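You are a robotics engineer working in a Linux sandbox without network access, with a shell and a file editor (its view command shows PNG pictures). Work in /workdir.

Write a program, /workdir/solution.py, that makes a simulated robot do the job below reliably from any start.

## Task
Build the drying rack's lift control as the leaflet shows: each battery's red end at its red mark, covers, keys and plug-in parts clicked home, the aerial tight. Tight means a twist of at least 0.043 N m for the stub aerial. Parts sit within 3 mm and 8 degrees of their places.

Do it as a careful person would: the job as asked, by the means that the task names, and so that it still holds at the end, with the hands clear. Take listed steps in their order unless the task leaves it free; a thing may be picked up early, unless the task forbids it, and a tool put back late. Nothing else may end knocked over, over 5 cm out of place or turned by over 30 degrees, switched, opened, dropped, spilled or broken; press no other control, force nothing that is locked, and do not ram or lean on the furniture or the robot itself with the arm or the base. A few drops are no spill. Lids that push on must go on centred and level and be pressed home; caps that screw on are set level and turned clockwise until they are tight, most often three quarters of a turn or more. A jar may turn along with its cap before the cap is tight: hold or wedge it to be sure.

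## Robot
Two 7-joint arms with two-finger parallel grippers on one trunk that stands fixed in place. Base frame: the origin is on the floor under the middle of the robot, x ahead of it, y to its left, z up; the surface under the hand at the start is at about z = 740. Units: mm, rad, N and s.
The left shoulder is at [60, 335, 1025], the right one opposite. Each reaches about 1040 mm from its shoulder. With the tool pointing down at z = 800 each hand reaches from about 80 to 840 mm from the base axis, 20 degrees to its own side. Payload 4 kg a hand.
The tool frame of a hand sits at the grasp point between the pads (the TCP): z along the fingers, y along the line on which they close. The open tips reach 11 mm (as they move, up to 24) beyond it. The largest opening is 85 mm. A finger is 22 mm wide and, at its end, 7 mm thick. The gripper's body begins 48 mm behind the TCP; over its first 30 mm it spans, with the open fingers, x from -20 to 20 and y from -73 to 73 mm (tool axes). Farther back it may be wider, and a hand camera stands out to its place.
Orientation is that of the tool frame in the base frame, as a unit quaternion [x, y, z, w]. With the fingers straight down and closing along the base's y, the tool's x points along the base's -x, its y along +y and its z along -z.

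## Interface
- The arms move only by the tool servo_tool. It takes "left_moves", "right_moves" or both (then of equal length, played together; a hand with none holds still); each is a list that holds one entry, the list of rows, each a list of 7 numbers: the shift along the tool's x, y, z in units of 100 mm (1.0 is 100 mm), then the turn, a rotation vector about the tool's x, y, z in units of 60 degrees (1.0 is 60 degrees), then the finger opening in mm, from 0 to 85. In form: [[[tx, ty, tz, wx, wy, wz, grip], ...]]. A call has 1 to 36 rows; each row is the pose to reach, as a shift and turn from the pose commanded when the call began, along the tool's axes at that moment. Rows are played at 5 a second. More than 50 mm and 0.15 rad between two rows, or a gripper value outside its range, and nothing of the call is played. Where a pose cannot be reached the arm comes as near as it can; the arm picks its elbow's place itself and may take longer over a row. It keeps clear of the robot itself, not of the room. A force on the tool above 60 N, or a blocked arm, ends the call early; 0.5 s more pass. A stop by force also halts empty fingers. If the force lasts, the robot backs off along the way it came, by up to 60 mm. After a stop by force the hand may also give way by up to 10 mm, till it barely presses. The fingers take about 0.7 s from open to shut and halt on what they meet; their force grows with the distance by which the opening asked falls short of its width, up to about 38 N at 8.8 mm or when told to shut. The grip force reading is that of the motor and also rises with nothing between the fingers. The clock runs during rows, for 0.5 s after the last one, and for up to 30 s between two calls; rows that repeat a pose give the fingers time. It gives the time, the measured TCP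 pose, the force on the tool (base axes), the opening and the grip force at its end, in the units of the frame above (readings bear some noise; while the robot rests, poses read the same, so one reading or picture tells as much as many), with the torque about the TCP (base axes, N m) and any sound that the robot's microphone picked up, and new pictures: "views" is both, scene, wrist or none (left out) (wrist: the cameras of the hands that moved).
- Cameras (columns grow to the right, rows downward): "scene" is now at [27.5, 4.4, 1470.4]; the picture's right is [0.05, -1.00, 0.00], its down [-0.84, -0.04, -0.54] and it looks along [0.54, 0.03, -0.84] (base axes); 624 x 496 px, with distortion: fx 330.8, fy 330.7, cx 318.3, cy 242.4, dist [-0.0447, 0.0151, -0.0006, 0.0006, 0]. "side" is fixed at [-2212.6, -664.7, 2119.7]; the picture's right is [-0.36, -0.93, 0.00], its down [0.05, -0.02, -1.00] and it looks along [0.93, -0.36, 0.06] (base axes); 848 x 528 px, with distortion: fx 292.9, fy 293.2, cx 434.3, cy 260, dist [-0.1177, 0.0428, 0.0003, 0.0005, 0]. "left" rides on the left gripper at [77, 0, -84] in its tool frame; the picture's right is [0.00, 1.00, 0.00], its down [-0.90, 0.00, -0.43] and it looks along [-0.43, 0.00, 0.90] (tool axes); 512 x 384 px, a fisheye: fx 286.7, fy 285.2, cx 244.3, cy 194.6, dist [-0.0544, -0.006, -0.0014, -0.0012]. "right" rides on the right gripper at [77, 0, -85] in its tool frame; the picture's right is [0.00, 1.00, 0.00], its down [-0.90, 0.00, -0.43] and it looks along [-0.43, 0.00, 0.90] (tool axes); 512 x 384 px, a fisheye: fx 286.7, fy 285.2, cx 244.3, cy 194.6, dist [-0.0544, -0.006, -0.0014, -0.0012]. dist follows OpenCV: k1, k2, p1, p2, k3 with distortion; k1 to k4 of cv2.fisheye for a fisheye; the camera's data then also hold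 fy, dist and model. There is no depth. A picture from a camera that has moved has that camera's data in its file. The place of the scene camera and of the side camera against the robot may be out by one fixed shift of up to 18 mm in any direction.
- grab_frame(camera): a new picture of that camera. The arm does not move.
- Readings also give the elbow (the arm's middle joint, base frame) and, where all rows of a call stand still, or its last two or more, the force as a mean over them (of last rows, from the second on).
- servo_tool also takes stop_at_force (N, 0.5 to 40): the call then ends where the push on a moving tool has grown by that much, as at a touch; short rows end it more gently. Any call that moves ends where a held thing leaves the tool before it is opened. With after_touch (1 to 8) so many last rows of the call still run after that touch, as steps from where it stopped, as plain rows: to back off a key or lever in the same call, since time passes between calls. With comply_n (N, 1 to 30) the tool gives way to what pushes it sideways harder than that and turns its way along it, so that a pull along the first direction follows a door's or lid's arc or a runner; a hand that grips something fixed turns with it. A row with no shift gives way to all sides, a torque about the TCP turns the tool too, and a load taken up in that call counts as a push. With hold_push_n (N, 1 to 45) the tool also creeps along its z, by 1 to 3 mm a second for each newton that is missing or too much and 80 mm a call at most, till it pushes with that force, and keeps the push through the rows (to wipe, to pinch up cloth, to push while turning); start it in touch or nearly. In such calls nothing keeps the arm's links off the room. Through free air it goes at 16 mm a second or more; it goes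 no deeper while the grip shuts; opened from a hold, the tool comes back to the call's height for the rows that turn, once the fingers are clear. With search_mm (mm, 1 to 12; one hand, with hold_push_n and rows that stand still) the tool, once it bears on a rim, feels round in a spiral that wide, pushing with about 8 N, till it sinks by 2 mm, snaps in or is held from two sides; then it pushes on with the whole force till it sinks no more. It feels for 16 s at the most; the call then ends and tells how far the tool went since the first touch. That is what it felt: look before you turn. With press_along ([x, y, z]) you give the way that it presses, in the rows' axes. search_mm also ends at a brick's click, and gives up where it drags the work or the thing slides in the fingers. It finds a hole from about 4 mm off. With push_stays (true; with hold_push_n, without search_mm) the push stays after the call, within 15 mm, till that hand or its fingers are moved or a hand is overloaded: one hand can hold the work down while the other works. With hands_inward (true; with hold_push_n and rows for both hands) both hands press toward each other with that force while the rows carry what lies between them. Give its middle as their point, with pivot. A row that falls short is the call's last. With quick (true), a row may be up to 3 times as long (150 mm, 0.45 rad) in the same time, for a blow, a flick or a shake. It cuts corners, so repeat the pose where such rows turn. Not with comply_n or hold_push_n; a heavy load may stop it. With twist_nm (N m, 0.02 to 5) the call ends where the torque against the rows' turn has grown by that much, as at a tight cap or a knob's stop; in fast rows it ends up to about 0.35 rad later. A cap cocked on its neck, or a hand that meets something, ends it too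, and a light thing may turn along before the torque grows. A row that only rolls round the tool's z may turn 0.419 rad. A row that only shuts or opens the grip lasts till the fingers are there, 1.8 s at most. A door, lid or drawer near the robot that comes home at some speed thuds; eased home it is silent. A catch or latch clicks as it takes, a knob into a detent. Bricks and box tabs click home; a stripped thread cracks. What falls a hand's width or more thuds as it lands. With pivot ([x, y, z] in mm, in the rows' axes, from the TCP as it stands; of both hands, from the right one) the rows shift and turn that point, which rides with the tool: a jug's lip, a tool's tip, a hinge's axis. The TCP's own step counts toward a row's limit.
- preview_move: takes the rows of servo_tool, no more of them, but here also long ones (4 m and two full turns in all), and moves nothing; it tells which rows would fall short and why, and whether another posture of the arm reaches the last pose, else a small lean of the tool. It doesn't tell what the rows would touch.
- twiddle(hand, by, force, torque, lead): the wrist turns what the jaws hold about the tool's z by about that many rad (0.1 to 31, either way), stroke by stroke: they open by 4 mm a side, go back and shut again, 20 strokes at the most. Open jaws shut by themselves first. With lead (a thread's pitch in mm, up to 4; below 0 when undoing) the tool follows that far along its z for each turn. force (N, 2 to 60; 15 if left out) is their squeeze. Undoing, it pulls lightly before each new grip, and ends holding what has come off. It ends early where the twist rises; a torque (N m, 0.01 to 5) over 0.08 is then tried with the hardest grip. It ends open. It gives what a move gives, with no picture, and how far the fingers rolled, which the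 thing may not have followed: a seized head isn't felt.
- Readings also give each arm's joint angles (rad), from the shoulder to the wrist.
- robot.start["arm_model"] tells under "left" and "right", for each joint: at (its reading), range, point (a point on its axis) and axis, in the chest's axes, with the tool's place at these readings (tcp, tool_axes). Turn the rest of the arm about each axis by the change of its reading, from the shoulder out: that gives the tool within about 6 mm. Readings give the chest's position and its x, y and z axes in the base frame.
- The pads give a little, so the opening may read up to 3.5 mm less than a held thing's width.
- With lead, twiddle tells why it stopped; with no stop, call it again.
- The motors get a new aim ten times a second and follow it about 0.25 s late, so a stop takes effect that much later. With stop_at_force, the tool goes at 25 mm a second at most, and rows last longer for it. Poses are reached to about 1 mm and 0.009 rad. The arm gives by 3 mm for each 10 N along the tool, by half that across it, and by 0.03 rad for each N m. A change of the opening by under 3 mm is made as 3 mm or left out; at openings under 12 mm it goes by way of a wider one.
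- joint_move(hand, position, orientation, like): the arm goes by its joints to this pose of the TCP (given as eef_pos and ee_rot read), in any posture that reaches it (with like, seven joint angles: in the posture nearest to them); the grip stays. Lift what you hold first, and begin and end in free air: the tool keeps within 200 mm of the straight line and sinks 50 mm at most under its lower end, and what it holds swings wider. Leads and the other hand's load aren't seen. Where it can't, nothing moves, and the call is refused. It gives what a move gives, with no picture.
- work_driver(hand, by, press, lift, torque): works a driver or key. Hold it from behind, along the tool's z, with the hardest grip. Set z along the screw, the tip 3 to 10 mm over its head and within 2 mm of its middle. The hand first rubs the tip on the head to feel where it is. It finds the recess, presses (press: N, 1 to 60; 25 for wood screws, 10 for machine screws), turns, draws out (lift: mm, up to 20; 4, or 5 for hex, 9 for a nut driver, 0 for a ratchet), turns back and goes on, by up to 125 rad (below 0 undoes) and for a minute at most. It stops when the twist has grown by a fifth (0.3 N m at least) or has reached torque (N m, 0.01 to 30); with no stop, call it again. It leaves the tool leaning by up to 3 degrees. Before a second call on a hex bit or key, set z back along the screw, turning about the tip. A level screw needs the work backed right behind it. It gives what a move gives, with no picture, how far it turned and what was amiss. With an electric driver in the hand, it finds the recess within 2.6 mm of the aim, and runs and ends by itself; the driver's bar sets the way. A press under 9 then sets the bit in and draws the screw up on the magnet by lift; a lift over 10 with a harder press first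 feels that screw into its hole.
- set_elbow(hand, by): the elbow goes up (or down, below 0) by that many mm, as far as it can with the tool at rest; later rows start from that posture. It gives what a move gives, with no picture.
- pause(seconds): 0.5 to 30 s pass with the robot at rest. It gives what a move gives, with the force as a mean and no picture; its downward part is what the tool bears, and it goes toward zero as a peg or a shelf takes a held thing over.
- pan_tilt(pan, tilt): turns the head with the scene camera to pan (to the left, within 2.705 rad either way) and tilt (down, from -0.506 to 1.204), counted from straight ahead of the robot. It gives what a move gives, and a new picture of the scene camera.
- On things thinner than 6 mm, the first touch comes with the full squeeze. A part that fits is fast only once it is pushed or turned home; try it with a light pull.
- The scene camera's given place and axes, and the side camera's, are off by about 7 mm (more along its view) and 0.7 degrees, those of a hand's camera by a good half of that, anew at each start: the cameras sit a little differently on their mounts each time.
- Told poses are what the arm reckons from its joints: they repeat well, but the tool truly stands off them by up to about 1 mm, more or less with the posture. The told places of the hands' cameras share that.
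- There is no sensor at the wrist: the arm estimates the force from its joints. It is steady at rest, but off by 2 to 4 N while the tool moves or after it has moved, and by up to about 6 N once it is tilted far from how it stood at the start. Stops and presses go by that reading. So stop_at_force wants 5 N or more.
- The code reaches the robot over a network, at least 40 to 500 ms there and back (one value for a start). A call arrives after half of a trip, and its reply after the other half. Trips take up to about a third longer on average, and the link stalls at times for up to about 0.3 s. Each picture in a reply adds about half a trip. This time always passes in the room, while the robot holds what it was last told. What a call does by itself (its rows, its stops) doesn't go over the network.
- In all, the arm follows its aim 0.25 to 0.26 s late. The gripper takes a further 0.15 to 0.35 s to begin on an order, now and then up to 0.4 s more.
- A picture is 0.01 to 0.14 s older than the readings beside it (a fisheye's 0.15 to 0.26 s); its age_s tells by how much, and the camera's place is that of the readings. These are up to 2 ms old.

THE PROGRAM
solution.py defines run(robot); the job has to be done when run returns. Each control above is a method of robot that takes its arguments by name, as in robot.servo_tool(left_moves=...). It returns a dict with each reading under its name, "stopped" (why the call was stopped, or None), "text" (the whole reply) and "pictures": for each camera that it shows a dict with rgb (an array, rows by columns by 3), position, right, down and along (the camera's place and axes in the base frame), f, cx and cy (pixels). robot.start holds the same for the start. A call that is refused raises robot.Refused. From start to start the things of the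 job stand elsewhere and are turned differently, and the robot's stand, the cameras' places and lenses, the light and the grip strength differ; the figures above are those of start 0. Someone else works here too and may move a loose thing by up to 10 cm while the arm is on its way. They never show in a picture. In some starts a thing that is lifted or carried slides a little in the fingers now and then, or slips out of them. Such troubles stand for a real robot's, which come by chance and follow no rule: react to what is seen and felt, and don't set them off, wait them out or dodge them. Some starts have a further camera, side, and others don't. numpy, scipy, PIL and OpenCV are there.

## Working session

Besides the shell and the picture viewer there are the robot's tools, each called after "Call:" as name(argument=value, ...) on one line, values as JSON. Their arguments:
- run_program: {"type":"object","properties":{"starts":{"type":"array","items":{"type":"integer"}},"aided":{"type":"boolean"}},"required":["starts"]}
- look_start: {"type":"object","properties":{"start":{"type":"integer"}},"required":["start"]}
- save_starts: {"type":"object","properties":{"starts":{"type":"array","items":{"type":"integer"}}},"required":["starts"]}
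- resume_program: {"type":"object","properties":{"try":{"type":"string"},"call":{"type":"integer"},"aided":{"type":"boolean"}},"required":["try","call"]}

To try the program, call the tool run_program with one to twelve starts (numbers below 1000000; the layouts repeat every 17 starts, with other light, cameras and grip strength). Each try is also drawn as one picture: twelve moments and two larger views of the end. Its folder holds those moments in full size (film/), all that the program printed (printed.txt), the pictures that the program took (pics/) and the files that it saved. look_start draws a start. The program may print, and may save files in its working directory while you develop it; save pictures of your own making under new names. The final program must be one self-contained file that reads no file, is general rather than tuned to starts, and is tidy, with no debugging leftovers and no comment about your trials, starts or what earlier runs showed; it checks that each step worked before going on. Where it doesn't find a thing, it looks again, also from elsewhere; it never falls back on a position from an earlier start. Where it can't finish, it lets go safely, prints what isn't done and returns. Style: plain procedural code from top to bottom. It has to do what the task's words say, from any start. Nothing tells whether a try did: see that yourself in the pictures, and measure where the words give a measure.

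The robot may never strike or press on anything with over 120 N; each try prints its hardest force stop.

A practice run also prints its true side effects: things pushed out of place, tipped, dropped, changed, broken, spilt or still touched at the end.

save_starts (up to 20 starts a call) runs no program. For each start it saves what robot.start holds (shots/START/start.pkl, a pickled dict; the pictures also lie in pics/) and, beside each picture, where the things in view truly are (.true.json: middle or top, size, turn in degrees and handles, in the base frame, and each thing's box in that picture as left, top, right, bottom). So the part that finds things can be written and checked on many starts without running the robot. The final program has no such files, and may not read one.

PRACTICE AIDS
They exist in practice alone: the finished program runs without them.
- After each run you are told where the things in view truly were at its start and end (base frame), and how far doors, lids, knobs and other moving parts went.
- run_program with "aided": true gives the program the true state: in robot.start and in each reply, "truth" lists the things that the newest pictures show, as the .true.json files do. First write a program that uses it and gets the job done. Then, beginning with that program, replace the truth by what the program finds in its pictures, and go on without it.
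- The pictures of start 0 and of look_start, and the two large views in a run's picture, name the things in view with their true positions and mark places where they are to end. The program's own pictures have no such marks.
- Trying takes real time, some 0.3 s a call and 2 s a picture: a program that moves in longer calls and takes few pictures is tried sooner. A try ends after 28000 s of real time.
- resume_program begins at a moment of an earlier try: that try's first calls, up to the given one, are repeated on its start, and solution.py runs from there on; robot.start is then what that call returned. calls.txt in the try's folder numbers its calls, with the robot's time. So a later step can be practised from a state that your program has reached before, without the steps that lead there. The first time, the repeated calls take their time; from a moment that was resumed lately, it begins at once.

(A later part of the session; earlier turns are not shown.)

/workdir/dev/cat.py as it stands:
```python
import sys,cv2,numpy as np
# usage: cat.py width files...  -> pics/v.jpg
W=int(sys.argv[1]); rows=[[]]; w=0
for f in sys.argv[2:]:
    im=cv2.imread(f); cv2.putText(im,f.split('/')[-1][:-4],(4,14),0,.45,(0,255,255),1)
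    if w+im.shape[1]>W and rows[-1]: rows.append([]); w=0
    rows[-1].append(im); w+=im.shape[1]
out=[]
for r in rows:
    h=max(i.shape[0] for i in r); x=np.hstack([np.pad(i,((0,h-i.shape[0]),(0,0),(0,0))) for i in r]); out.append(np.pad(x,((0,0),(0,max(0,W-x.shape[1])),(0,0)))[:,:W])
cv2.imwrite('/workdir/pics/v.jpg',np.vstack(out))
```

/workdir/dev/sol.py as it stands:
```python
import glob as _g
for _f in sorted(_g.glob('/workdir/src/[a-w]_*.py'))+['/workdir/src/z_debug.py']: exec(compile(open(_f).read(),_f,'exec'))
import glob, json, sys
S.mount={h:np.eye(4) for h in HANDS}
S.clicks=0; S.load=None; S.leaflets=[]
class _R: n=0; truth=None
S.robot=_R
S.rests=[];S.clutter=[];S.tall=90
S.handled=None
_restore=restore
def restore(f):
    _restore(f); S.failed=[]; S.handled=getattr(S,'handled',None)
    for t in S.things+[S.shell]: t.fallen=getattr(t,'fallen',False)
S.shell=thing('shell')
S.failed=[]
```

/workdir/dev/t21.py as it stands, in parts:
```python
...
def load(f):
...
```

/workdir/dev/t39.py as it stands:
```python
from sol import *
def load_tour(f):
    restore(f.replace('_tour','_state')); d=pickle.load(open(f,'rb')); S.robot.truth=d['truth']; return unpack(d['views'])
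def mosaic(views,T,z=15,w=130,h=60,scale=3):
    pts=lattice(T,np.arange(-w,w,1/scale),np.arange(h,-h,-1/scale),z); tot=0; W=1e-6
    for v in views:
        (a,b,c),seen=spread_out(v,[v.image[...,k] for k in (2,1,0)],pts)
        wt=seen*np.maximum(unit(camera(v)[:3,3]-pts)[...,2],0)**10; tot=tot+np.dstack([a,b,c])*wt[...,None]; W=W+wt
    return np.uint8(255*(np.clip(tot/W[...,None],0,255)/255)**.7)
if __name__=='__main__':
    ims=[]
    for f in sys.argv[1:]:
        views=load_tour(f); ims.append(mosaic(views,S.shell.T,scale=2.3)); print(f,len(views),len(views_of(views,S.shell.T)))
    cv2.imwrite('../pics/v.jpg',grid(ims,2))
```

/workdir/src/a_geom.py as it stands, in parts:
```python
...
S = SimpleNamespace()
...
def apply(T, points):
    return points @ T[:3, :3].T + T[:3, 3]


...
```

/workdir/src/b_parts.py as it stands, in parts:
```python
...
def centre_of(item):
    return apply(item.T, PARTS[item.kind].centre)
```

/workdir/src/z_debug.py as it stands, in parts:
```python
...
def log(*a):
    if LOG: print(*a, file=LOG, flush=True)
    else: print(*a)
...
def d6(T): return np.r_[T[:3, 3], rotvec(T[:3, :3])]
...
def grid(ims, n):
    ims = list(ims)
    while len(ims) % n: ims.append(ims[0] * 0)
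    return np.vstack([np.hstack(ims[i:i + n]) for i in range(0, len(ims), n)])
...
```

```bash
cd /workdir; R=runs/038_start60; python3 dev/cat.py 1600 $R/124_inspect_battery.jpg $(ls $R/*relocate_battery*jpg | sed -n 3p) runs/038_start57/77[158]_*.jpg runs/038_start57/259_inspect_battery.jpg runs/038_start57/316_inspect_battery.jpg; grep -n "60 N\|overload\|above" runs/038_start56/log.txt | cut -c1-300 | head
```

```text
937:  #592 servo r 26 {'stop_at_force': 38} [588.7, -13.1, 791.6] F [0.8, -1.2, 2.4] g 0.0 el [374, -181, 1262] q [ 0.5  1.  -0.2  1.2  0.2  1.   1.9] heard: snap stopped in row 12 (right hand): the force on the tool passed its limit at 60 N (the readings are from after the stop); the commanded pose
```

View /workdir/pics/v.jpg

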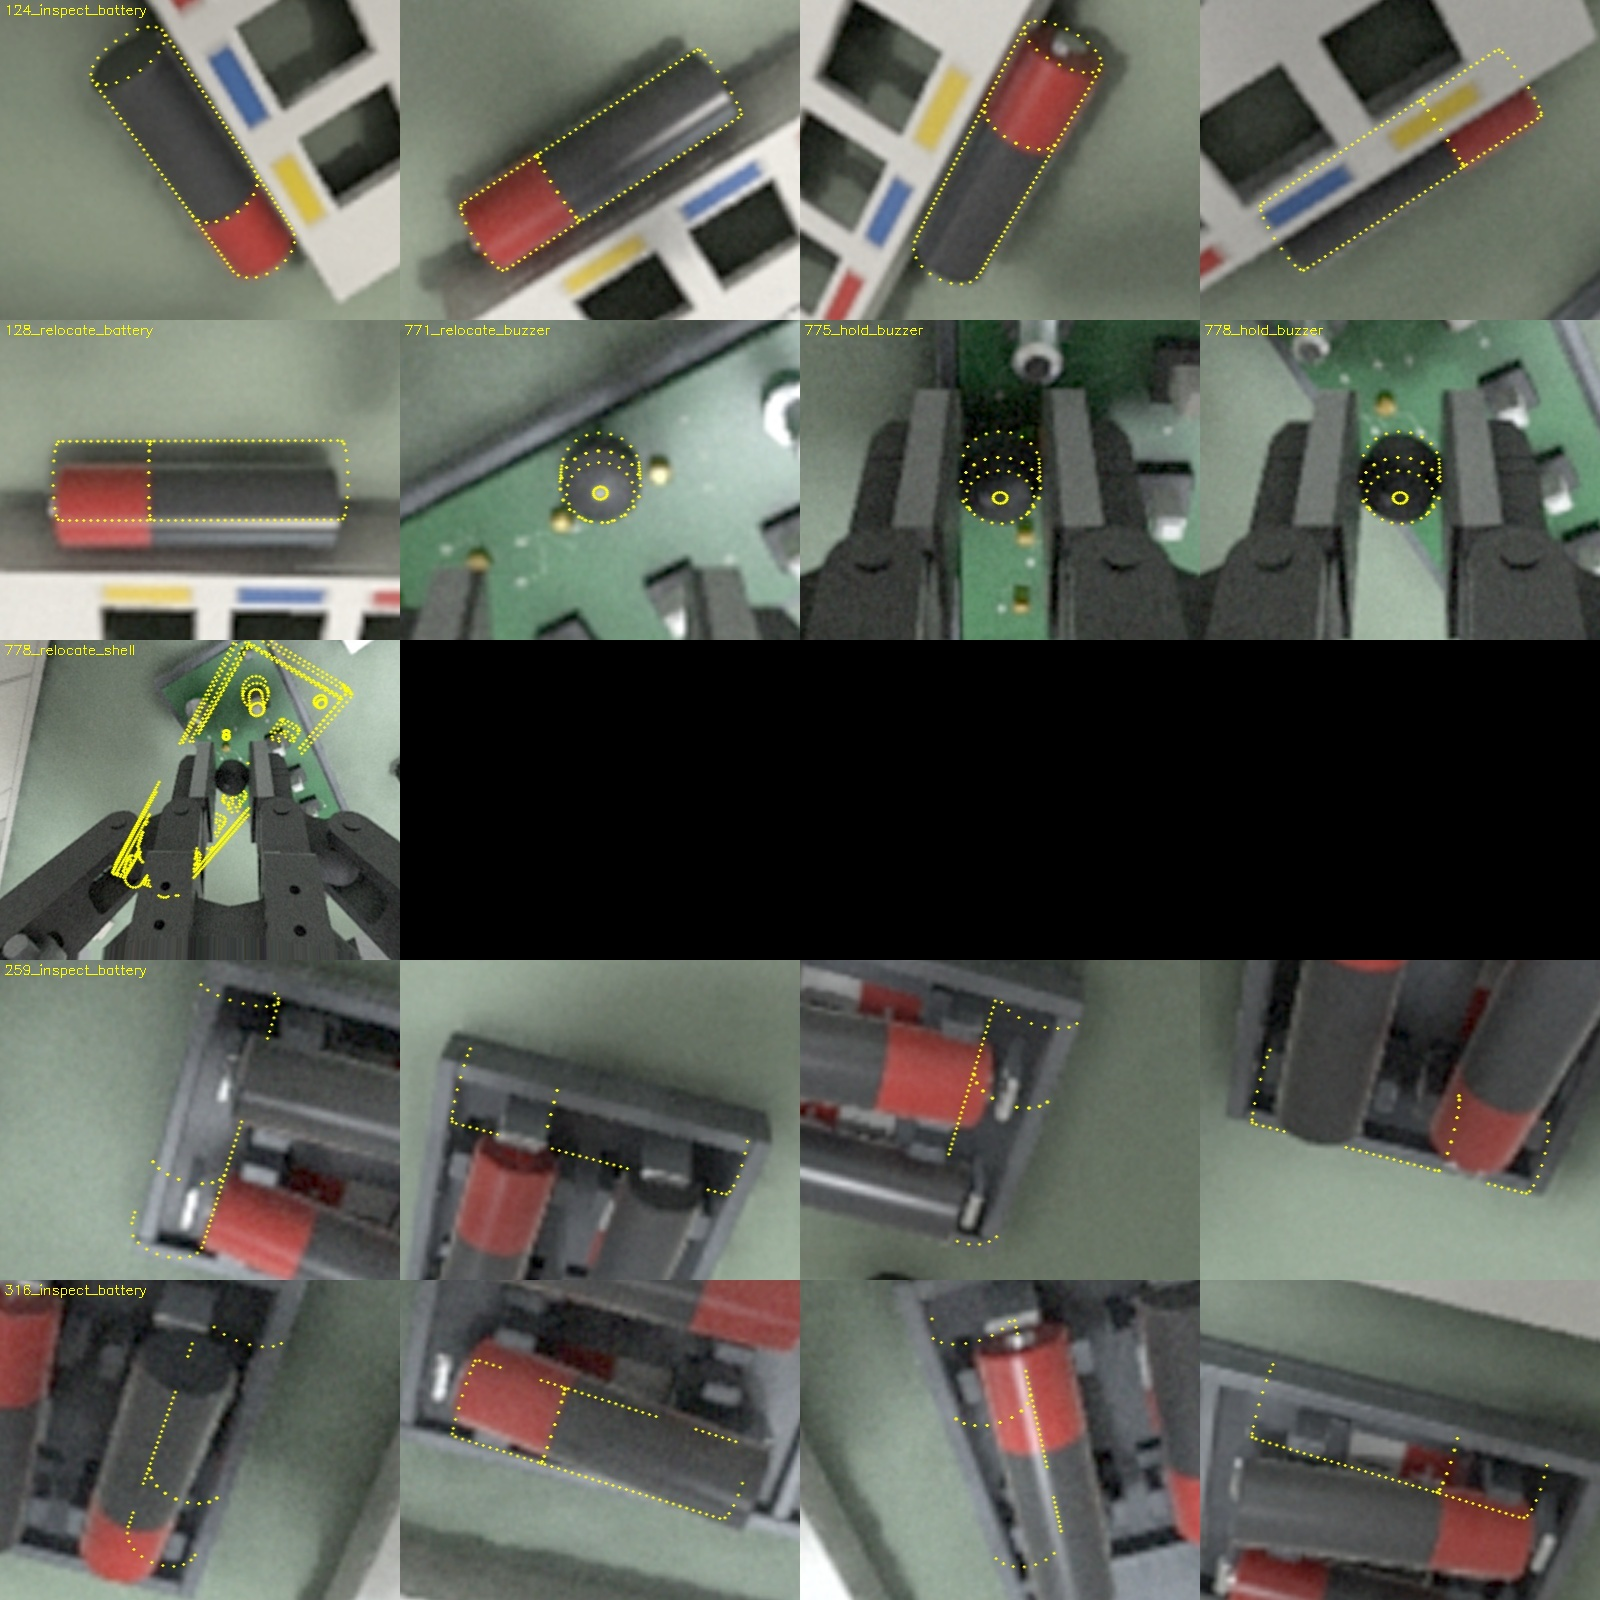

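```bash
cd /workdir; cat > dev/t50.py <<'E'
import glob,re,sys
for f in sorted(glob.glob('/workdir/runs/0[23]*/log.txt')):
    L=open(f).read().split('\n')
    for i,l in enumerate(L):
        if l.startswith('TROUBLE') and ('slipped' in l or 'shifted' in l):
            j=i
            while j>0 and not re.match(r'^\w+ (left|right) (True|False)',L[j]): j-=1
            calls=[x for x in L[j:i] if x.startswith('  #')]
            k=max([n for n,x in enumerate(calls) if "'stop_at_force': 12" in x] or [0])
            seq=[]
            for x in calls[k+1:]:
                m=re.search(r'servo (\w) (\d+) .*?\[([-\d., ]+)\] F.* g ([\d.]+)',x)
                if m: seq.append('%sr@%s'%(m.group(2),','.join('%.0f'%float(v) for v in m.group(3).split(','))))
            m=re.search(r'stopped in row (\d+)',calls[-1])
            print(f.split('/')[3],l[12:20],L[j].split()[2],' '.join(seq),'| row',m.group(1) if m else '-', 'left' if 'left the tool' in calls[-1] else '')
E
python3 dev/t50.py | cut -c1-220
```

```text
028_start0 battery  True 6r@473,146,770 4r@472,146,785 17r@550,113,807 | row - 
029_start3 battery  True 6r@571,247,775 4r@571,246,805 13r@528,84,810 | row 11 left
029_start3 blue sli False 6r@432,30,768 4r@432,31,797 29r@426,-20,797 | row 17 left
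034_start9 battery  True 6r@495,306,773 4r@494,306,804 12r@495,306,804 | row 1 left
034_start9 green sl False 6r@672,-116,768 4r@671,-116,798 36r@600,-31,853 | row 20 left
034_start9 green sl False 6r@503,90,767 4r@504,90,798 33r@508,91,797 | row 6 left
034_start9 yellow s False 6r@710,41,766 4r@709,41,796 32r@544,75,822 | row 23 left
036_start38 yellow s False 6r@526,-75,768 4r@526,-75,798 33r@542,-36,794 | row 32 left
036_start42 green sl False 6r@717,-184,768 4r@717,-184,798 36r@672,-159,823 | row 18 left
036_start44 radio sl True 6r@374,125,768 4r@375,125,798 10r@459,126,833 | row 7 left
036_start45 battery  True 6r@510,-43,768 4r@509,-43,799 5r@509,-30,832 | row 5 left
036_start50 board sl True 6r@379,73,761 4r@379,73,791 12r@482,14,813 | row 12 left
037_start54 battery  True 6r@513,229,772 4r@513,229,802 34r@505,116,832 | row 24 left
037_start54 board sl False 6r@379,226,762 4r@378,226,789 | row 4 left
037_start55 buzzer s True 6r@470,198,767 4r@470,198,797 4r@486,181,833 4r@531,128,834 | row 3 left
037_start61 board sl True 6r@408,199,769 4r@408,199,799 | row 4 left
037_start61 blue sli False 6r@677,-205,768 4r@677,-205,798 36r@608,-95,852 | row 17 left
037_start66 board sl True 6r@427,103,767 4r@427,104,797 8r@545,35,812 6r@583,14,813 7r@636,66,797 | row 7 left
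037_start66 plate sl True 6r@563,-114,765 4r@564,-114,796 | row 4 left
038_start57 battery  True 6r@537,94,782 4r@537,94,812 7r@539,98,806 3r@538,96,804 | row 1 left
```

```bash
cd /workdir; sed -n 925,940p runs/038_start56/log.txt | cut -c1-230; cat dev/t25.py; grep -n "TROUBLE" runs/038_start53/log.txt
```

```text
  #584 servo r 16 {'stop_at_force': 8} [583.6, -17.7, 776.0] F [0.3, -0.4, -0.6] g 58.1 el [375, -177, 1258] q [ 0.5  1.  -0.1  1.2  0.1  1.   2. ] stopped in row 14 (right hand): the force on the tool changed by as much as was as
  engage plate [0. 0.] [0.3  0.18 1.84] 0
  #585 servo r 17 {'stop_at_force': 20} [583.8, -17.5, 776.0] F [-1.0, 0.1, 0.7] g 58.1 el [375, -177, 1258] q [ 0.5  1.  -0.1  1.2  0.2  1.   2. ] stopped in row 10 (right hand): the force on the tool changed by as much as was as
  press plate [0.5  0.38 1.84] 0
  #586 servo r 4  [583.7, -17.5, 775.7] F [0.5, 0.5, 0.5] g 63.2 el [375, -177, 1258] q [ 0.5  1.  -0.1  1.2  0.2  1.   2. ]
  #587 servo r 6  [583.1, -18.0, 815.3] F [1.1, 0.3, 1.3] g 63.2 el [364, -185, 1277] q [ 0.5  0.9 -0.2  1.2  0.2  1.1  2. ]
  #588 grab_frame {'camera': 'right'}
  follow shell 0.59 shift [ 1.16 -0.65 -0.  ] turn [0.   0.   0.04] z -0.1 ERR [ 0.7 -0.8  0.4] tilt 0
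  #589 servo r 4  [583.1, -18.1, 815.1] F [1.2, 0.5, 1.4] g 0.0 el [364, -185, 1277] q [ 0.5  0.9 -0.2  1.2  0.2  1.1  2. ]
  #590 servo r 2  [588.1, -13.1, 803.3] F [0.5, 0.0, 1.2] g 0.0 el [370, -180, 1266] q [ 0.5  1.  -0.2  1.1  0.2  1.1  2. ]
  #591 servo r 19 {'stop_at_force': 25} [588.6, -13.2, 792.7] F [0.5, -1.8, 3.2] g 0.0 el [373, -179, 1262] q [ 0.5  1.  -0.2  1.1  0.2  1.   1.9] stopped in row 17 (right hand): the force on the tool changed by as much as was ask
  thumb plate 25 [0.82 0.26 1.04] 0
  #592 servo r 26 {'stop_at_force': 38} [588.7, -13.1, 791.6] F [0.8, -1.2, 2.4] g 0.0 el [374, -181, 1262] q [ 0.5  1.  -0.2  1.2  0.2  1.   1.9] heard: snap stopped in row 12 (right hand): the force on the tool passed its limit 
  thumb plate 38 [ 0.92  0.36 -0.06] 1
  #593 servo r 3  [588.9, -13.3, 825.9] F [0.0, 1.8, -0.4] g 0.0 el [364, -187, 1278] q [ 0.5  0.9 -0.2  1.1  0.2  1.1  1.9]
STEP aerial 593
from sol import *
import os
# when did things move without being the one handled
for run in sys.argv[1:]:
    last={}; out=[]
    for f in sorted(glob.glob('../runs/%s/[0-9]*_*.pkl'%run),key=lambda f:int(os.path.basename(f).split('_')[0])):
        d=pickle.load(open(f,'rb'))
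        for t in d['truth'] or []:
            k=TRUE_KIND.get(t['name'],t['name'])
            if k=='battery' or k in [a for a,_ in d['taken']] or (d['todo'] and k==d['todo'][0]): last.pop(k,None); continue
            if k in last and norm(np.subtract(t['centre'],last[k][1]))>(2.5 if k!='shell' else 3.5):
                out.append('%s %s -> %s %s'%(k,last[k][0],os.path.basename(f)[:-4],np.subtract(t['centre'],last[k][1])))
            last[k]=(os.path.basename(f)[:-4],t['centre'])
    print(run); print('\n'.join('  '+o for o in out))
140:TROUBLE DROP battery
404:TROUBLE DROP board
630:TROUBLE DROP radio
817:TROUBLE DROP plate
1088:TROUBLE DROP wheel
1395:TROUBLE DROP yellow
1710:TROUBLE DROP blue
```

```bash
cd /workdir/dev; export OMP_NUM_THREADS=1 OPENBLAS_NUM_THREADS=1; cat t21.py | head -40; cat t18.py; cat t40.py | head -60
```

```text
from sol import *
import os
def load(f):
    d=pickle.load(open(f,'rb')); S.mount=d['mount']; S.tint=d['tint']; S.table=d['table']; S.robot.truth=d['truth']
    st=pickle.load(open(os.path.dirname(f)+'/state00.pkl','rb')); S.desk=st['desk']
    views=unpack(d['views'])
    for v,s in zip(views,d['screens']): v.screens=s
    item=thing(d['kind'],d['before'])
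    if d['kind']=='shell':
        for kind,y in d['taken']:
            item.pieces=item.pieces+placed(PARTS[kind].pieces,next(s for s in PARTS[kind].seats if s[1,3]==y))
        item.model=model(item.pieces,2.5)
    return d,views,item
if __name__=='__main__':
  for f in sys.argv[1:]:
    d,views,item=load(f); t0=time.time()
    a,Ta=settle(views,item,item.T); b,Tb=refit(views,item)
    print(f[-32:],'%.2f'%a,true_error(item,Ta),'%.2f'%heading(Ta[:,0]),'| %.2f'%b,true_error(item,Tb),'%.2f'%heading(Tb[:,0]),'%.1fs'%(time.time()-t0))
from sol import *
class R: n=0; truth=None
for s in map(int,sys.argv[1:]):
    restore('st%d.pkl'%s); S.robot=R; S.load=None; S.hand='right'; out=[]; S.taken=[]
    for kind in ORDER:
        L=[t for t in S.things if t.kind==kind]
        if not L: out.append(kind+' MISSING'); continue
        item=L[0]; o=[]; t0=time.time()
        for k in range(4):
            way=None
            try: way=warily(next_move,item)
            except Trouble: pass
            if not way: o.append('NONE'); break
            o.append('%s%.0f/%.0f'%(way.hand[0],way.cost,norm(yaw_and_lean(way.grasp)[1]))); S.hand=way.hand; o[-1]+='' if S.tall==90 else 'T%d'%S.tall
            if way.final: break
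            item.T=on_bare_table(kind,way.target)
        if kind=='aerial' and way:
            S.load=item; log_=log; log=lambda *a:0; import sol; sol.log=log; a,b=sweep(way.hand,way.release[:3,3]); S.load=None; o.append('sw%d'%(a-b))
        out.append(kind[:3]+' '+','.join(o)+(' %.0fs'%(time.time()-t0) if time.time()-t0>2 else ''))
        seat=inv(S.shell.T)@way.target if way else free_seats(kind)[0]
        S.things.remove(item); seat=min(free_seats(kind),key=lambda q:norm(q-seat)); S.taken.append((kind,seat[1,3])); S.shell.pieces=S.shell.pieces+placed(item.pieces,seat)
    print(s,s%17,' | '.join(out),flush=True)
from t39 import *
import sol
def tilt(T): return between(T[:3,2],UP)
for f,kind in (('11/448','buzzer'),('11/822','buzzer'),('13/441','radio'),('10/159','battery'),('13/276','board')):
    views=load_tour('../runs/035_start%s_tour.pkl'%f); t0=time.time()
    sol.log=lambda *a: print(*a) if a[1]==kind else None
    locate(views,S.todo); it=next((t for t in S.things if t.kind==kind),None)
    if it is None: continue
    t1=time.time()
    try:
        w=warily(next_move,it); print(f,'tilt %.0f'%tilt(it.T),'%.0fs'%(t1-t0),'->',w.hand,w.final,'cost %.1f'%w.cost,'lean %.0f'%norm(yaw_and_lean(w.grasp)[1]),'target tilt %.0f'%tilt(w.target),S.tall,'%.0fs'%(time.time()-t1))
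    except Trouble as e: print(f,e,'%.0fs'%(time.time()-t1))
```

```bash
cd /workdir/dev; export OMP_NUM_THREADS=1 OPENBLAS_NUM_THREADS=1; python3 t25.py 038_start53 038_start51 038_start52 038_start56 037_start58 037_start63 037_start66 037_start62 037_start55 037_start61 037_start64 037_start54 2>&1 | cut -c1-150
```

```text
Traceback (most recent call last):
  File "/workdir/dev/t25.py", line 8, in <module>
    for t in d['truth'] or []:
             ~^^^^^^^^^
KeyError: 'truth'
```

```bash
cd /workdir/dev; export OMP_NUM_THREADS=1 OPENBLAS_NUM_THREADS=1; sed -i "s/for t in d\['truth'\] or \[\]:/if 'todo' not in d or 'truth' not in d: continue\n        for t in d['truth'] or []:/" t25.py; python3 t25.py 038_start53 038_start51 038_start52 038_start56 037_start58 037_start63 037_start66 037_start62 037_start55 037_start61 037_start64 037_start54 2>&1 | cut -c1-150
```

```text
038_start53
  green 409_hold_radio -> 467_inspect_radio [15. 23.  0.]
  control leaflet 999_follow_shell -> 1049_hold_red [-6.  6.  0.]
038_start51
  shell 466_relocate_buzzer -> 470_hold_buzzer [3. 3. 0.]
  shell 612_relocate_buzzer -> 641_inspect_buzzer [-2. -3.  0.]
  shell 1184_hold_green -> 1250_inspect_green [-1.  4.  0.]
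038_start52
  green 109_hold_battery -> 181_inspect_battery [-4.  1.  0.]
  shell 399_relocate_board -> 458_inspect_board [2. 3. 0.]
  wheel 590_hold_radio -> 651_inspect_radio [18.  6.  0.]
038_start56

037_start58
  shell 136_relocate_shell -> 142_follow_shell [-2. -3.  0.]
037_start63
  board rest 233_relocate_board -> 237_hold_board [-3.  0.  0.]
037_start66

037_start62

037_start55

037_start61

037_start64

037_start54
  radio 055_hold_battery -> 100_inspect_battery [-45.  -9.   0.]
  buzzer 160_relocate_board -> 206_relocate_board [ 2. -3.  0.]
```

```bash
cd /workdir; awk '/#999 /,/#1049 /' runs/038_start53/log.txt | cut -c1-200 | grep -v "slide\|dimple"
```

```text
  #999 grab_frame {'camera': 'right'}
  follow shell 0.62 shift [ 0.33  0.05 -0.03] turn [-0.01 -0.    0.17] z 0.1 ERR [ 0.3 -0.6  0.6] tilt 0
STEP red 999
  travel 50 0 0.4
  #1000 servo r 28  [788.7, -73.2, 805.6] F [0.1, -0.6, -2.1] g 85.0 el [418, -287, 1242] q [ 0.1  1.  -0.1  1.2 -0.6  0.4 -0.7]
  #1001 grab_frame {'camera': 'right'}
  travel 0 0 inf
  #1002 servo r 7  [788.8, -73.2, 805.8] F [0.1, -0.7, -2.0] g 85.0 el [418, -287, 1242] q [ 0.1  1.  -0.1  1.2 -0.6  0.4 -0.7]
  #1003 grab_frame {'camera': 'right'}
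  inspect red 0.69 shift [ 1.22  0.41 -2.5 ] turn [-37.06  82.03  -2.9 ] z 7.9 ERR [ 0.8 -0.3 -0.1] tilt 90
red right False 20.8 [828.59 -83.55 768.03] lean 27 call 1003
  travel 170 100 -2.8
  #1004 servo r 22  [828.8, -83.0, 813.2] F [-1.1, -0.7, -1.1] g 28.1 el [426, -237, 1211] q [ 0.3  1.1 -0.1  0.9  0.   0.7  0.1]
  #1005 grab_frame {'camera': 'right'}
  relocate red 0.53 shift [-0.81 -0.67 -0.  ] turn [-0.    0.   -0.27] z 7.9 ERR [ 0.  -1.  -0.1] tilt 90
  #1006 servo r 2  [828.1, -84.2, 790.2] F [-0.6, 0.2, -0.1] g 27.7 el [431, -236, 1201] q [ 0.3  1.1 -0.1  0.9  0.   0.6  0.1]
  #1007 servo r 7 {'stop_at_force': 12} [827.6, -84.8, 768.3] F [-0.6, -0.9, -0.1] g 27.7 el [435, -234, 1189] q [ 0.3  1.2 -0.1  0.9  0.   0.6  0.1]
  #1008 servo r 6  [827.6, -84.7, 768.5] F [-1.3, -0.6, -0.8] g 16.0 el [434, -231, 1189] q [ 0.3  1.2 -0.1  0.9  0.   0.6  0.1]
  #1009 servo r 4  [827.8, -84.0, 798.1] F [-0.1, -1.0, -1.8] g 16.0 el [428, -233, 1205] q [ 0.3  1.1 -0.1  0.9  0.   0.7  0.1]
  travel 170 100 -6.0
  #1010 servo r 24  [451.5, -72.8, 799.0] F [-0.8, -1.0, -1.0] g 16.0 el [132, -27, 1308] q [ 1.4  0.8  0.7  1.9 -0.1  0.5 -1.4]
  #1011 servo r 2  [451.4, -72.8, 780.6] F [-1.3, -1.0, -0.7] g 16.0 el [138, -18, 1296] q [ 1.3  0.9  0.7  1.9 -0.1  0.5 -1.4]
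  #1012 servo r 12 {'stop_at_force': 8} [452.3, -72.0, 768.4] F [-1.5, 0.3, -0.4] g 16.0 el [141, -9, 1285] q [ 1.3  0.9  0.7  1.9 -0.1  0.5 -1.4] stopped in row 12 (right hand): the force on the tool
  #1013 servo r 4  [452.3, -72.0, 768.5] F [-1.4, 0.2, -0.4] g 26.1 el [141, -9, 1285] q [ 1.3  0.9  0.7  1.9 -0.1  0.5 -1.4]
  #1014 servo r 7  [451.9, -72.2, 823.5] F [0.3, -0.1, -0.6] g 26.5 el [123, -36, 1319] q [ 1.4  0.8  0.8  1.9 -0.1  0.6 -1.4]
  travel 0 0 8.1
  #1015 set_e r  {'hand': 'right', 'by': 100} [452.0, -72.3, 823.5] F [-0.3, -1.0, -0.7] g 26.5 el [218, -121, 1354] q [ 0.9  0.7  0.1  1.8  0.7  0.7 -2.1] right hand out of reach, approached as far a
  #1016 servo r 20  [451.3, -110.4, 813.7] F [-0.3, -0.8, -2.1] g 85.0 el [409, -435, 1235] q [-0.3  1.1 -0.8  1.5  0.1  1.1 -0.4]
  #1017 grab_frame {'camera': 'right'}
  travel 0 0 0.5
  #1018 set_e r  {'hand': 'right', 'by': 100} [451.5, -110.4, 814.2] F [-0.3, -0.8, -1.8] g 85.0 el [388, -326, 1289] q [ 0.   0.9 -0.2  1.5 -0.4  1.1  0. ] right hand out of reach, approached as far 
  #1019 servo r 36  [470.2, -48.7, 814.7] F [-0.6, -2.6, 0.9] g 85.0 el [284, -114, 1308] q [ 0.8  0.8 -0.3  1.7  1.   1.1  1.4]
  #1020 servo r 5  [470.9, -48.5, 813.9] F [-0.3, -1.2, 0.6] g 85.0 el [284, -105, 1301] q [ 0.8  0.9 -0.3  1.7  1.   1.1  1.4]
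  #1021 grab_frame {'camera': 'right'}
  inspect red 0.69 shift [0.12 0.06 0.05] turn [ 0.   -0.    0.39] z 7.9 ERR [ 0.3 -0.1 -0.1] tilt 90
red right False 15.3 [447.59 -68.67 766.15] lean 45 call 1021
  travel 0 0 6.6
  #1022 servo r 13  [447.7, -68.7, 811.0] F [-0.3, -2.5, 0.3] g 27.7 el [227, -70, 1311] q [ 1.   0.8 -0.1  1.9  1.1  1.   0.5]
  #1023 grab_frame {'camera': 'right'}
  relocate red 0.76 shift [ 1.06 -0.9  -0.  ] turn [ 0.    0.   -0.14] z 7.9 ERR [ 1.4 -1.  -0.1] tilt 90
  #1024 servo r 2  [447.8, -69.1, 788.2] F [-0.7, -0.8, 1.8] g 27.7 el [232, -57, 1295] q [ 1.   0.9 -0.1  1.9  1.1  1.   0.5]
  #1025 servo r 7 {'stop_at_force': 12} [447.3, -68.1, 766.5] F [-1.9, -0.1, 0.4] g 27.7 el [236, -44, 1278] q [ 1.   0.9 -0.1  1.8  1.1  0.9  0.4]
  #1026 servo r 6  [447.3, -68.1, 766.6] F [-1.8, -0.1, 0.7] g 16.0 el [236, -44, 1278] q [ 1.   0.9 -0.1  1.8  1.1  0.9  0.4]
  #1027 servo r 4  [447.4, -68.4, 796.9] F [-1.3, -1.5, -0.6] g 16.0 el [231, -62, 1301] q [ 1.   0.9 -0.1  1.9  1.1  1.   0.5]
  travel 0 25 2.8
  #1028 servo r 36  [451.8, -63.4, 797.3] F [-0.6, -1.6, -0.4] g 16.0 el [143, 24, 1236] q [ 1.4  1.   0.6  1.5  0.2  1.  -2.1]
  #1029 servo r 2  [451.5, -62.6, 798.0] F [0.0, 0.0, -0.7] g 16.0 el [143, 24, 1238] q [ 1.4  1.   0.6  1.5  0.2  1.  -2.1]
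  #1030 servo r 2  [451.8, -63.5, 779.9] F [0.4, -1.8, 0.6] g 16.0 el [146, 30, 1225] q [ 1.4  1.1  0.6  1.5  0.2  1.  -2.1]
  #1031 servo r 12 {'stop_at_force': 8} [451.5, -62.7, 768.1] F [0.7, -3.3, 0.5] g 16.0 el [147, 35, 1215] q [ 1.4  1.1  0.6  1.5  0.2  1.  -2.1] stopped in row 12 (right hand): the force on the tool 
  #1032 servo r 4  [451.6, -62.6, 768.2] F [0.9, -3.1, 0.0] g 26.1 el [147, 35, 1215] q [ 1.4  1.1  0.6  1.5  0.2  1.  -2.1]
  #1033 servo r 7  [451.6, -63.1, 823.1] F [0.3, 0.3, 1.9] g 26.1 el [138, 15, 1253] q [ 1.4  1.   0.6  1.5  0.2  1.1 -2.1]
  travel 0 0 2.5
  #1034 set_e r  {'hand': 'right', 'by': 100} [451.3, -62.8, 823.1] F [-2.0, -1.8, 0.5] g 26.1 el [201, -25, 1278] q [ 1.2  0.9  0.2  1.5  0.6  1.2 -2.4] right hand out of reach, approached as far as 
  #1035 servo r 35  [471.8, -103.8, 819.2] F [0.8, -0.3, 0.0] g 85.0 el [345, -279, 1331] q [ 0.2  0.8 -0.7  1.8  0.9  0.9  0.7]
  #1036 grab_frame {'camera': 'right'}
  travel 0 0 6.4
  #1037 set_e r  {'hand': 'right', 'by': 100} [471.9, -104.4, 819.1] F [0.1, -0.7, -1.0] g 85.0 el [299, -227, 1355] q [ 0.4  0.7 -0.3  1.8  0.6  0.8  1. ] right hand out of reach, approached as far a
  #1038 servo r 27  [419.7, -104.2, 806.8] F [0.0, -0.3, -0.2] g 85.0 el [313, -346, 1361] q [-0.   0.7 -0.4  2.1 -0.4  0.4  0.1]
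  #1039 grab_frame {'camera': 'right'}
  inspect red 0.73 shift [0.07 0.11 0.  ] turn [-0.    0.   -0.18] z 0.0 ERR [-0.1 -0.8  0.4] tilt 0
red right True 5.0 [460.85 -78.77 775.88] lean 0 call 1039
  travel 0 0 6.6
  #1040 set_e r  {'hand': 'right', 'by': 100} [419.7, -104.2, 807.0] F [0.3, 1.1, -0.8] g 85.0 el [304, -318, 1368] q [ 0.1  0.6 -0.3  2.1 -0.6  0.4  0.3] right hand out of reach, approached as far as
  #1041 servo r 14  [460.7, -78.9, 820.8] F [-1.0, 0.2, -1.4] g 28.1 el [272, -186, 1358] q [ 0.6  0.7  0.1  1.7 -0.1  0.8  0. ]
  #1042 grab_frame {'camera': 'right'}
  relocate red 0.82 shift [-0.19 -0.18 -0.  ] turn [ 0.   -0.    0.42] z 0.0 ERR [-0.3 -0.9  0.4] tilt 0
  #1043 servo r 2  [460.7, -79.1, 797.8] F [1.0, -1.1, 0.4] g 28.1 el [284, -179, 1347] q [ 0.6  0.7  0.1  1.7 -0.1  0.7  0. ]
  #1044 servo r 7 {'stop_at_force': 12} [460.9, -78.5, 776.1] F [0.3, 0.3, 0.5] g 28.1 el [296, -173, 1336] q [ 0.6  0.7  0.1  1.8 -0.1  0.7  0. ]
  #1045 servo r 6  [460.9, -78.6, 776.2] F [0.3, 0.4, 0.6] g 16.0 el [296, -173, 1336] q [ 0.6  0.7  0.1  1.8 -0.1  0.7  0. ]
  #1046 grab_frame {'camera': 'right'}
  hold red 0.57 shift [0.02 0.03 0.  ] turn [-0.   -0.59 -0.  ] z 0.0 ERR [ 0.6 -0.8 -0.6] tilt 0
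  #1047 servo r 4  [460.8, -79.2, 806.3] F [0.8, -1.6, -2.4] g 16.0 el [280, -183, 1352] q [ 0.6  0.7  0.1  1.7 -0.1  0.7  0. ]
  travel 0 0 1.8
  #1048 servo r 18  [543.1, -61.4, 825.1] F [-0.4, -0.5, -2.1] g 16.0 el [285, -116, 1309] q [ 0.8  0.8  0.5  1.4 -0.4  1.  -1.1]
  #1049 grab_frame {'camera': 'right'}
```

```bash
cd /workdir/dev; export OMP_NUM_THREADS=1 OPENBLAS_NUM_THREADS=1; cat t35.py | head -40; cat > t51.py <<'E'
from sol import *
restore('../runs/038_start53/state11.pkl')
print('desk',d6(S.desk),S.foot,S.wall,S.ends)
for p in S.leaflets: print(apply(inv(S.desk),p.V).min(0),apply(inv(S.desk),p.V).max(0))
for t in S.things: print(t.kind,apply(inv(S.desk),centre_of(t)))
print(apply(inv(S.desk),np.array([618,131,887.])))
ims=[]
for f in ('1003_inspect_red','1005_relocate_red'):
    d=pickle.load(open('../runs/038_start53/%s.pkl'%f,'rb'))
    for v in d['views']: ims.append(v['picture']['rgb'][...,::-1]); print(f,apply(inv(S.desk),v['tool'][:3,3]),inv(S.desk)[:3,:3]@v['tool'][:3,:3])
    for t in d['truth']: 
        if 'leaflet' in t['name']: print(t['name'],t['size'],apply(inv(S.desk),np.array(t['centre'],float)))
cv2.imwrite('../pics/v.jpg',grid(ims[1:],2))
E
python3 t51.py
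```

```text
from sol import *
import sol
def top(ax_centre, scale=4, W=600, H=480, extra=()):
    im=np.full((H,W,3),255,np.uint8)
    def px(P): return np.int32(np.c_[W/2-(P[:,1]-ax_centre[1])*scale, H/2-(P[:,0]-ax_centre[0])*scale])
    for L,c in ((S.rests,(0,160,255)),(S.clutter,(0,0,255))):
        for p in L: cv2.fillConvexPoly(im,cv2.convexHull(px(p.V)),c)
    for t in S.things:
        for p in placed(t.pieces,t.T): cv2.polylines(im,[cv2.convexHull(px(p.V))],True,(0,100,0),1)
    for balls,T in extra:
        P=apply(T,balls[:,:3]); k=P[:,2]-balls[:,3]<S.table+12
        for (x,y),r in zip(px(P[k]),balls[k,3]): cv2.circle(im,(int(x),int(y)),int(r*scale),(255,0,0),1)
    return im
if __name__=='__main__':
    restore('../runs/032_start6/state02.pkl')
    b=[t for t in S.things if t.kind=='board'][0]
    d=pickle.load(open('../runs/032_start6/134_relocate_board.pkl','rb')); b.T=d['before']
    way=warily(next_move,b); print(way.final,way.cost,way.wide,S.tall,gap(hand_balls(way.wide),way.grasp,obstacles(b)), d6(b.T), height(hand_balls(way.width),way.grasp))
    cv2.imwrite('../pics/v.jpg',top(centre_of(b),extra=[(hand_balls(way.wide),way.grasp)]))
desk [106. 106. 740.   0.   0. -45.] 316.78383797157335 436.78383797157335 [ 101.82 1207.74]
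[-2000.     426.78  -500.  ] [2000.    726.78 1500.  ]
[127.82 312.78 -56.19] [561.82 575.48 305.97]
[713.82 312.78 -56.19] [1151.82  575.48  305.97]
shell [405.13 204.85   2.08]
red [648.65 385.98  10.39]
blue [266.35 235.16   7.93]
[344.36 379.72 147.  ]
1003_inspect_red [609.46 356.03  65.6 ] [[ 0.97 -0.26  0.  ]
 [-0.21 -0.76  0.61]
 [-0.16 -0.59 -0.79]]
1003_inspect_red [609.53 356.1   65.8 ] [[ 0.97 -0.26  0.  ]
 [-0.21 -0.76  0.61]
 [-0.16 -0.59 -0.79]]
1005_relocate_red [644.74 377.45  73.2 ] [[ 0.34  0.92  0.17]
 [ 0.82 -0.38  0.42]
 [ 0.46 -0.   -0.89]]
```

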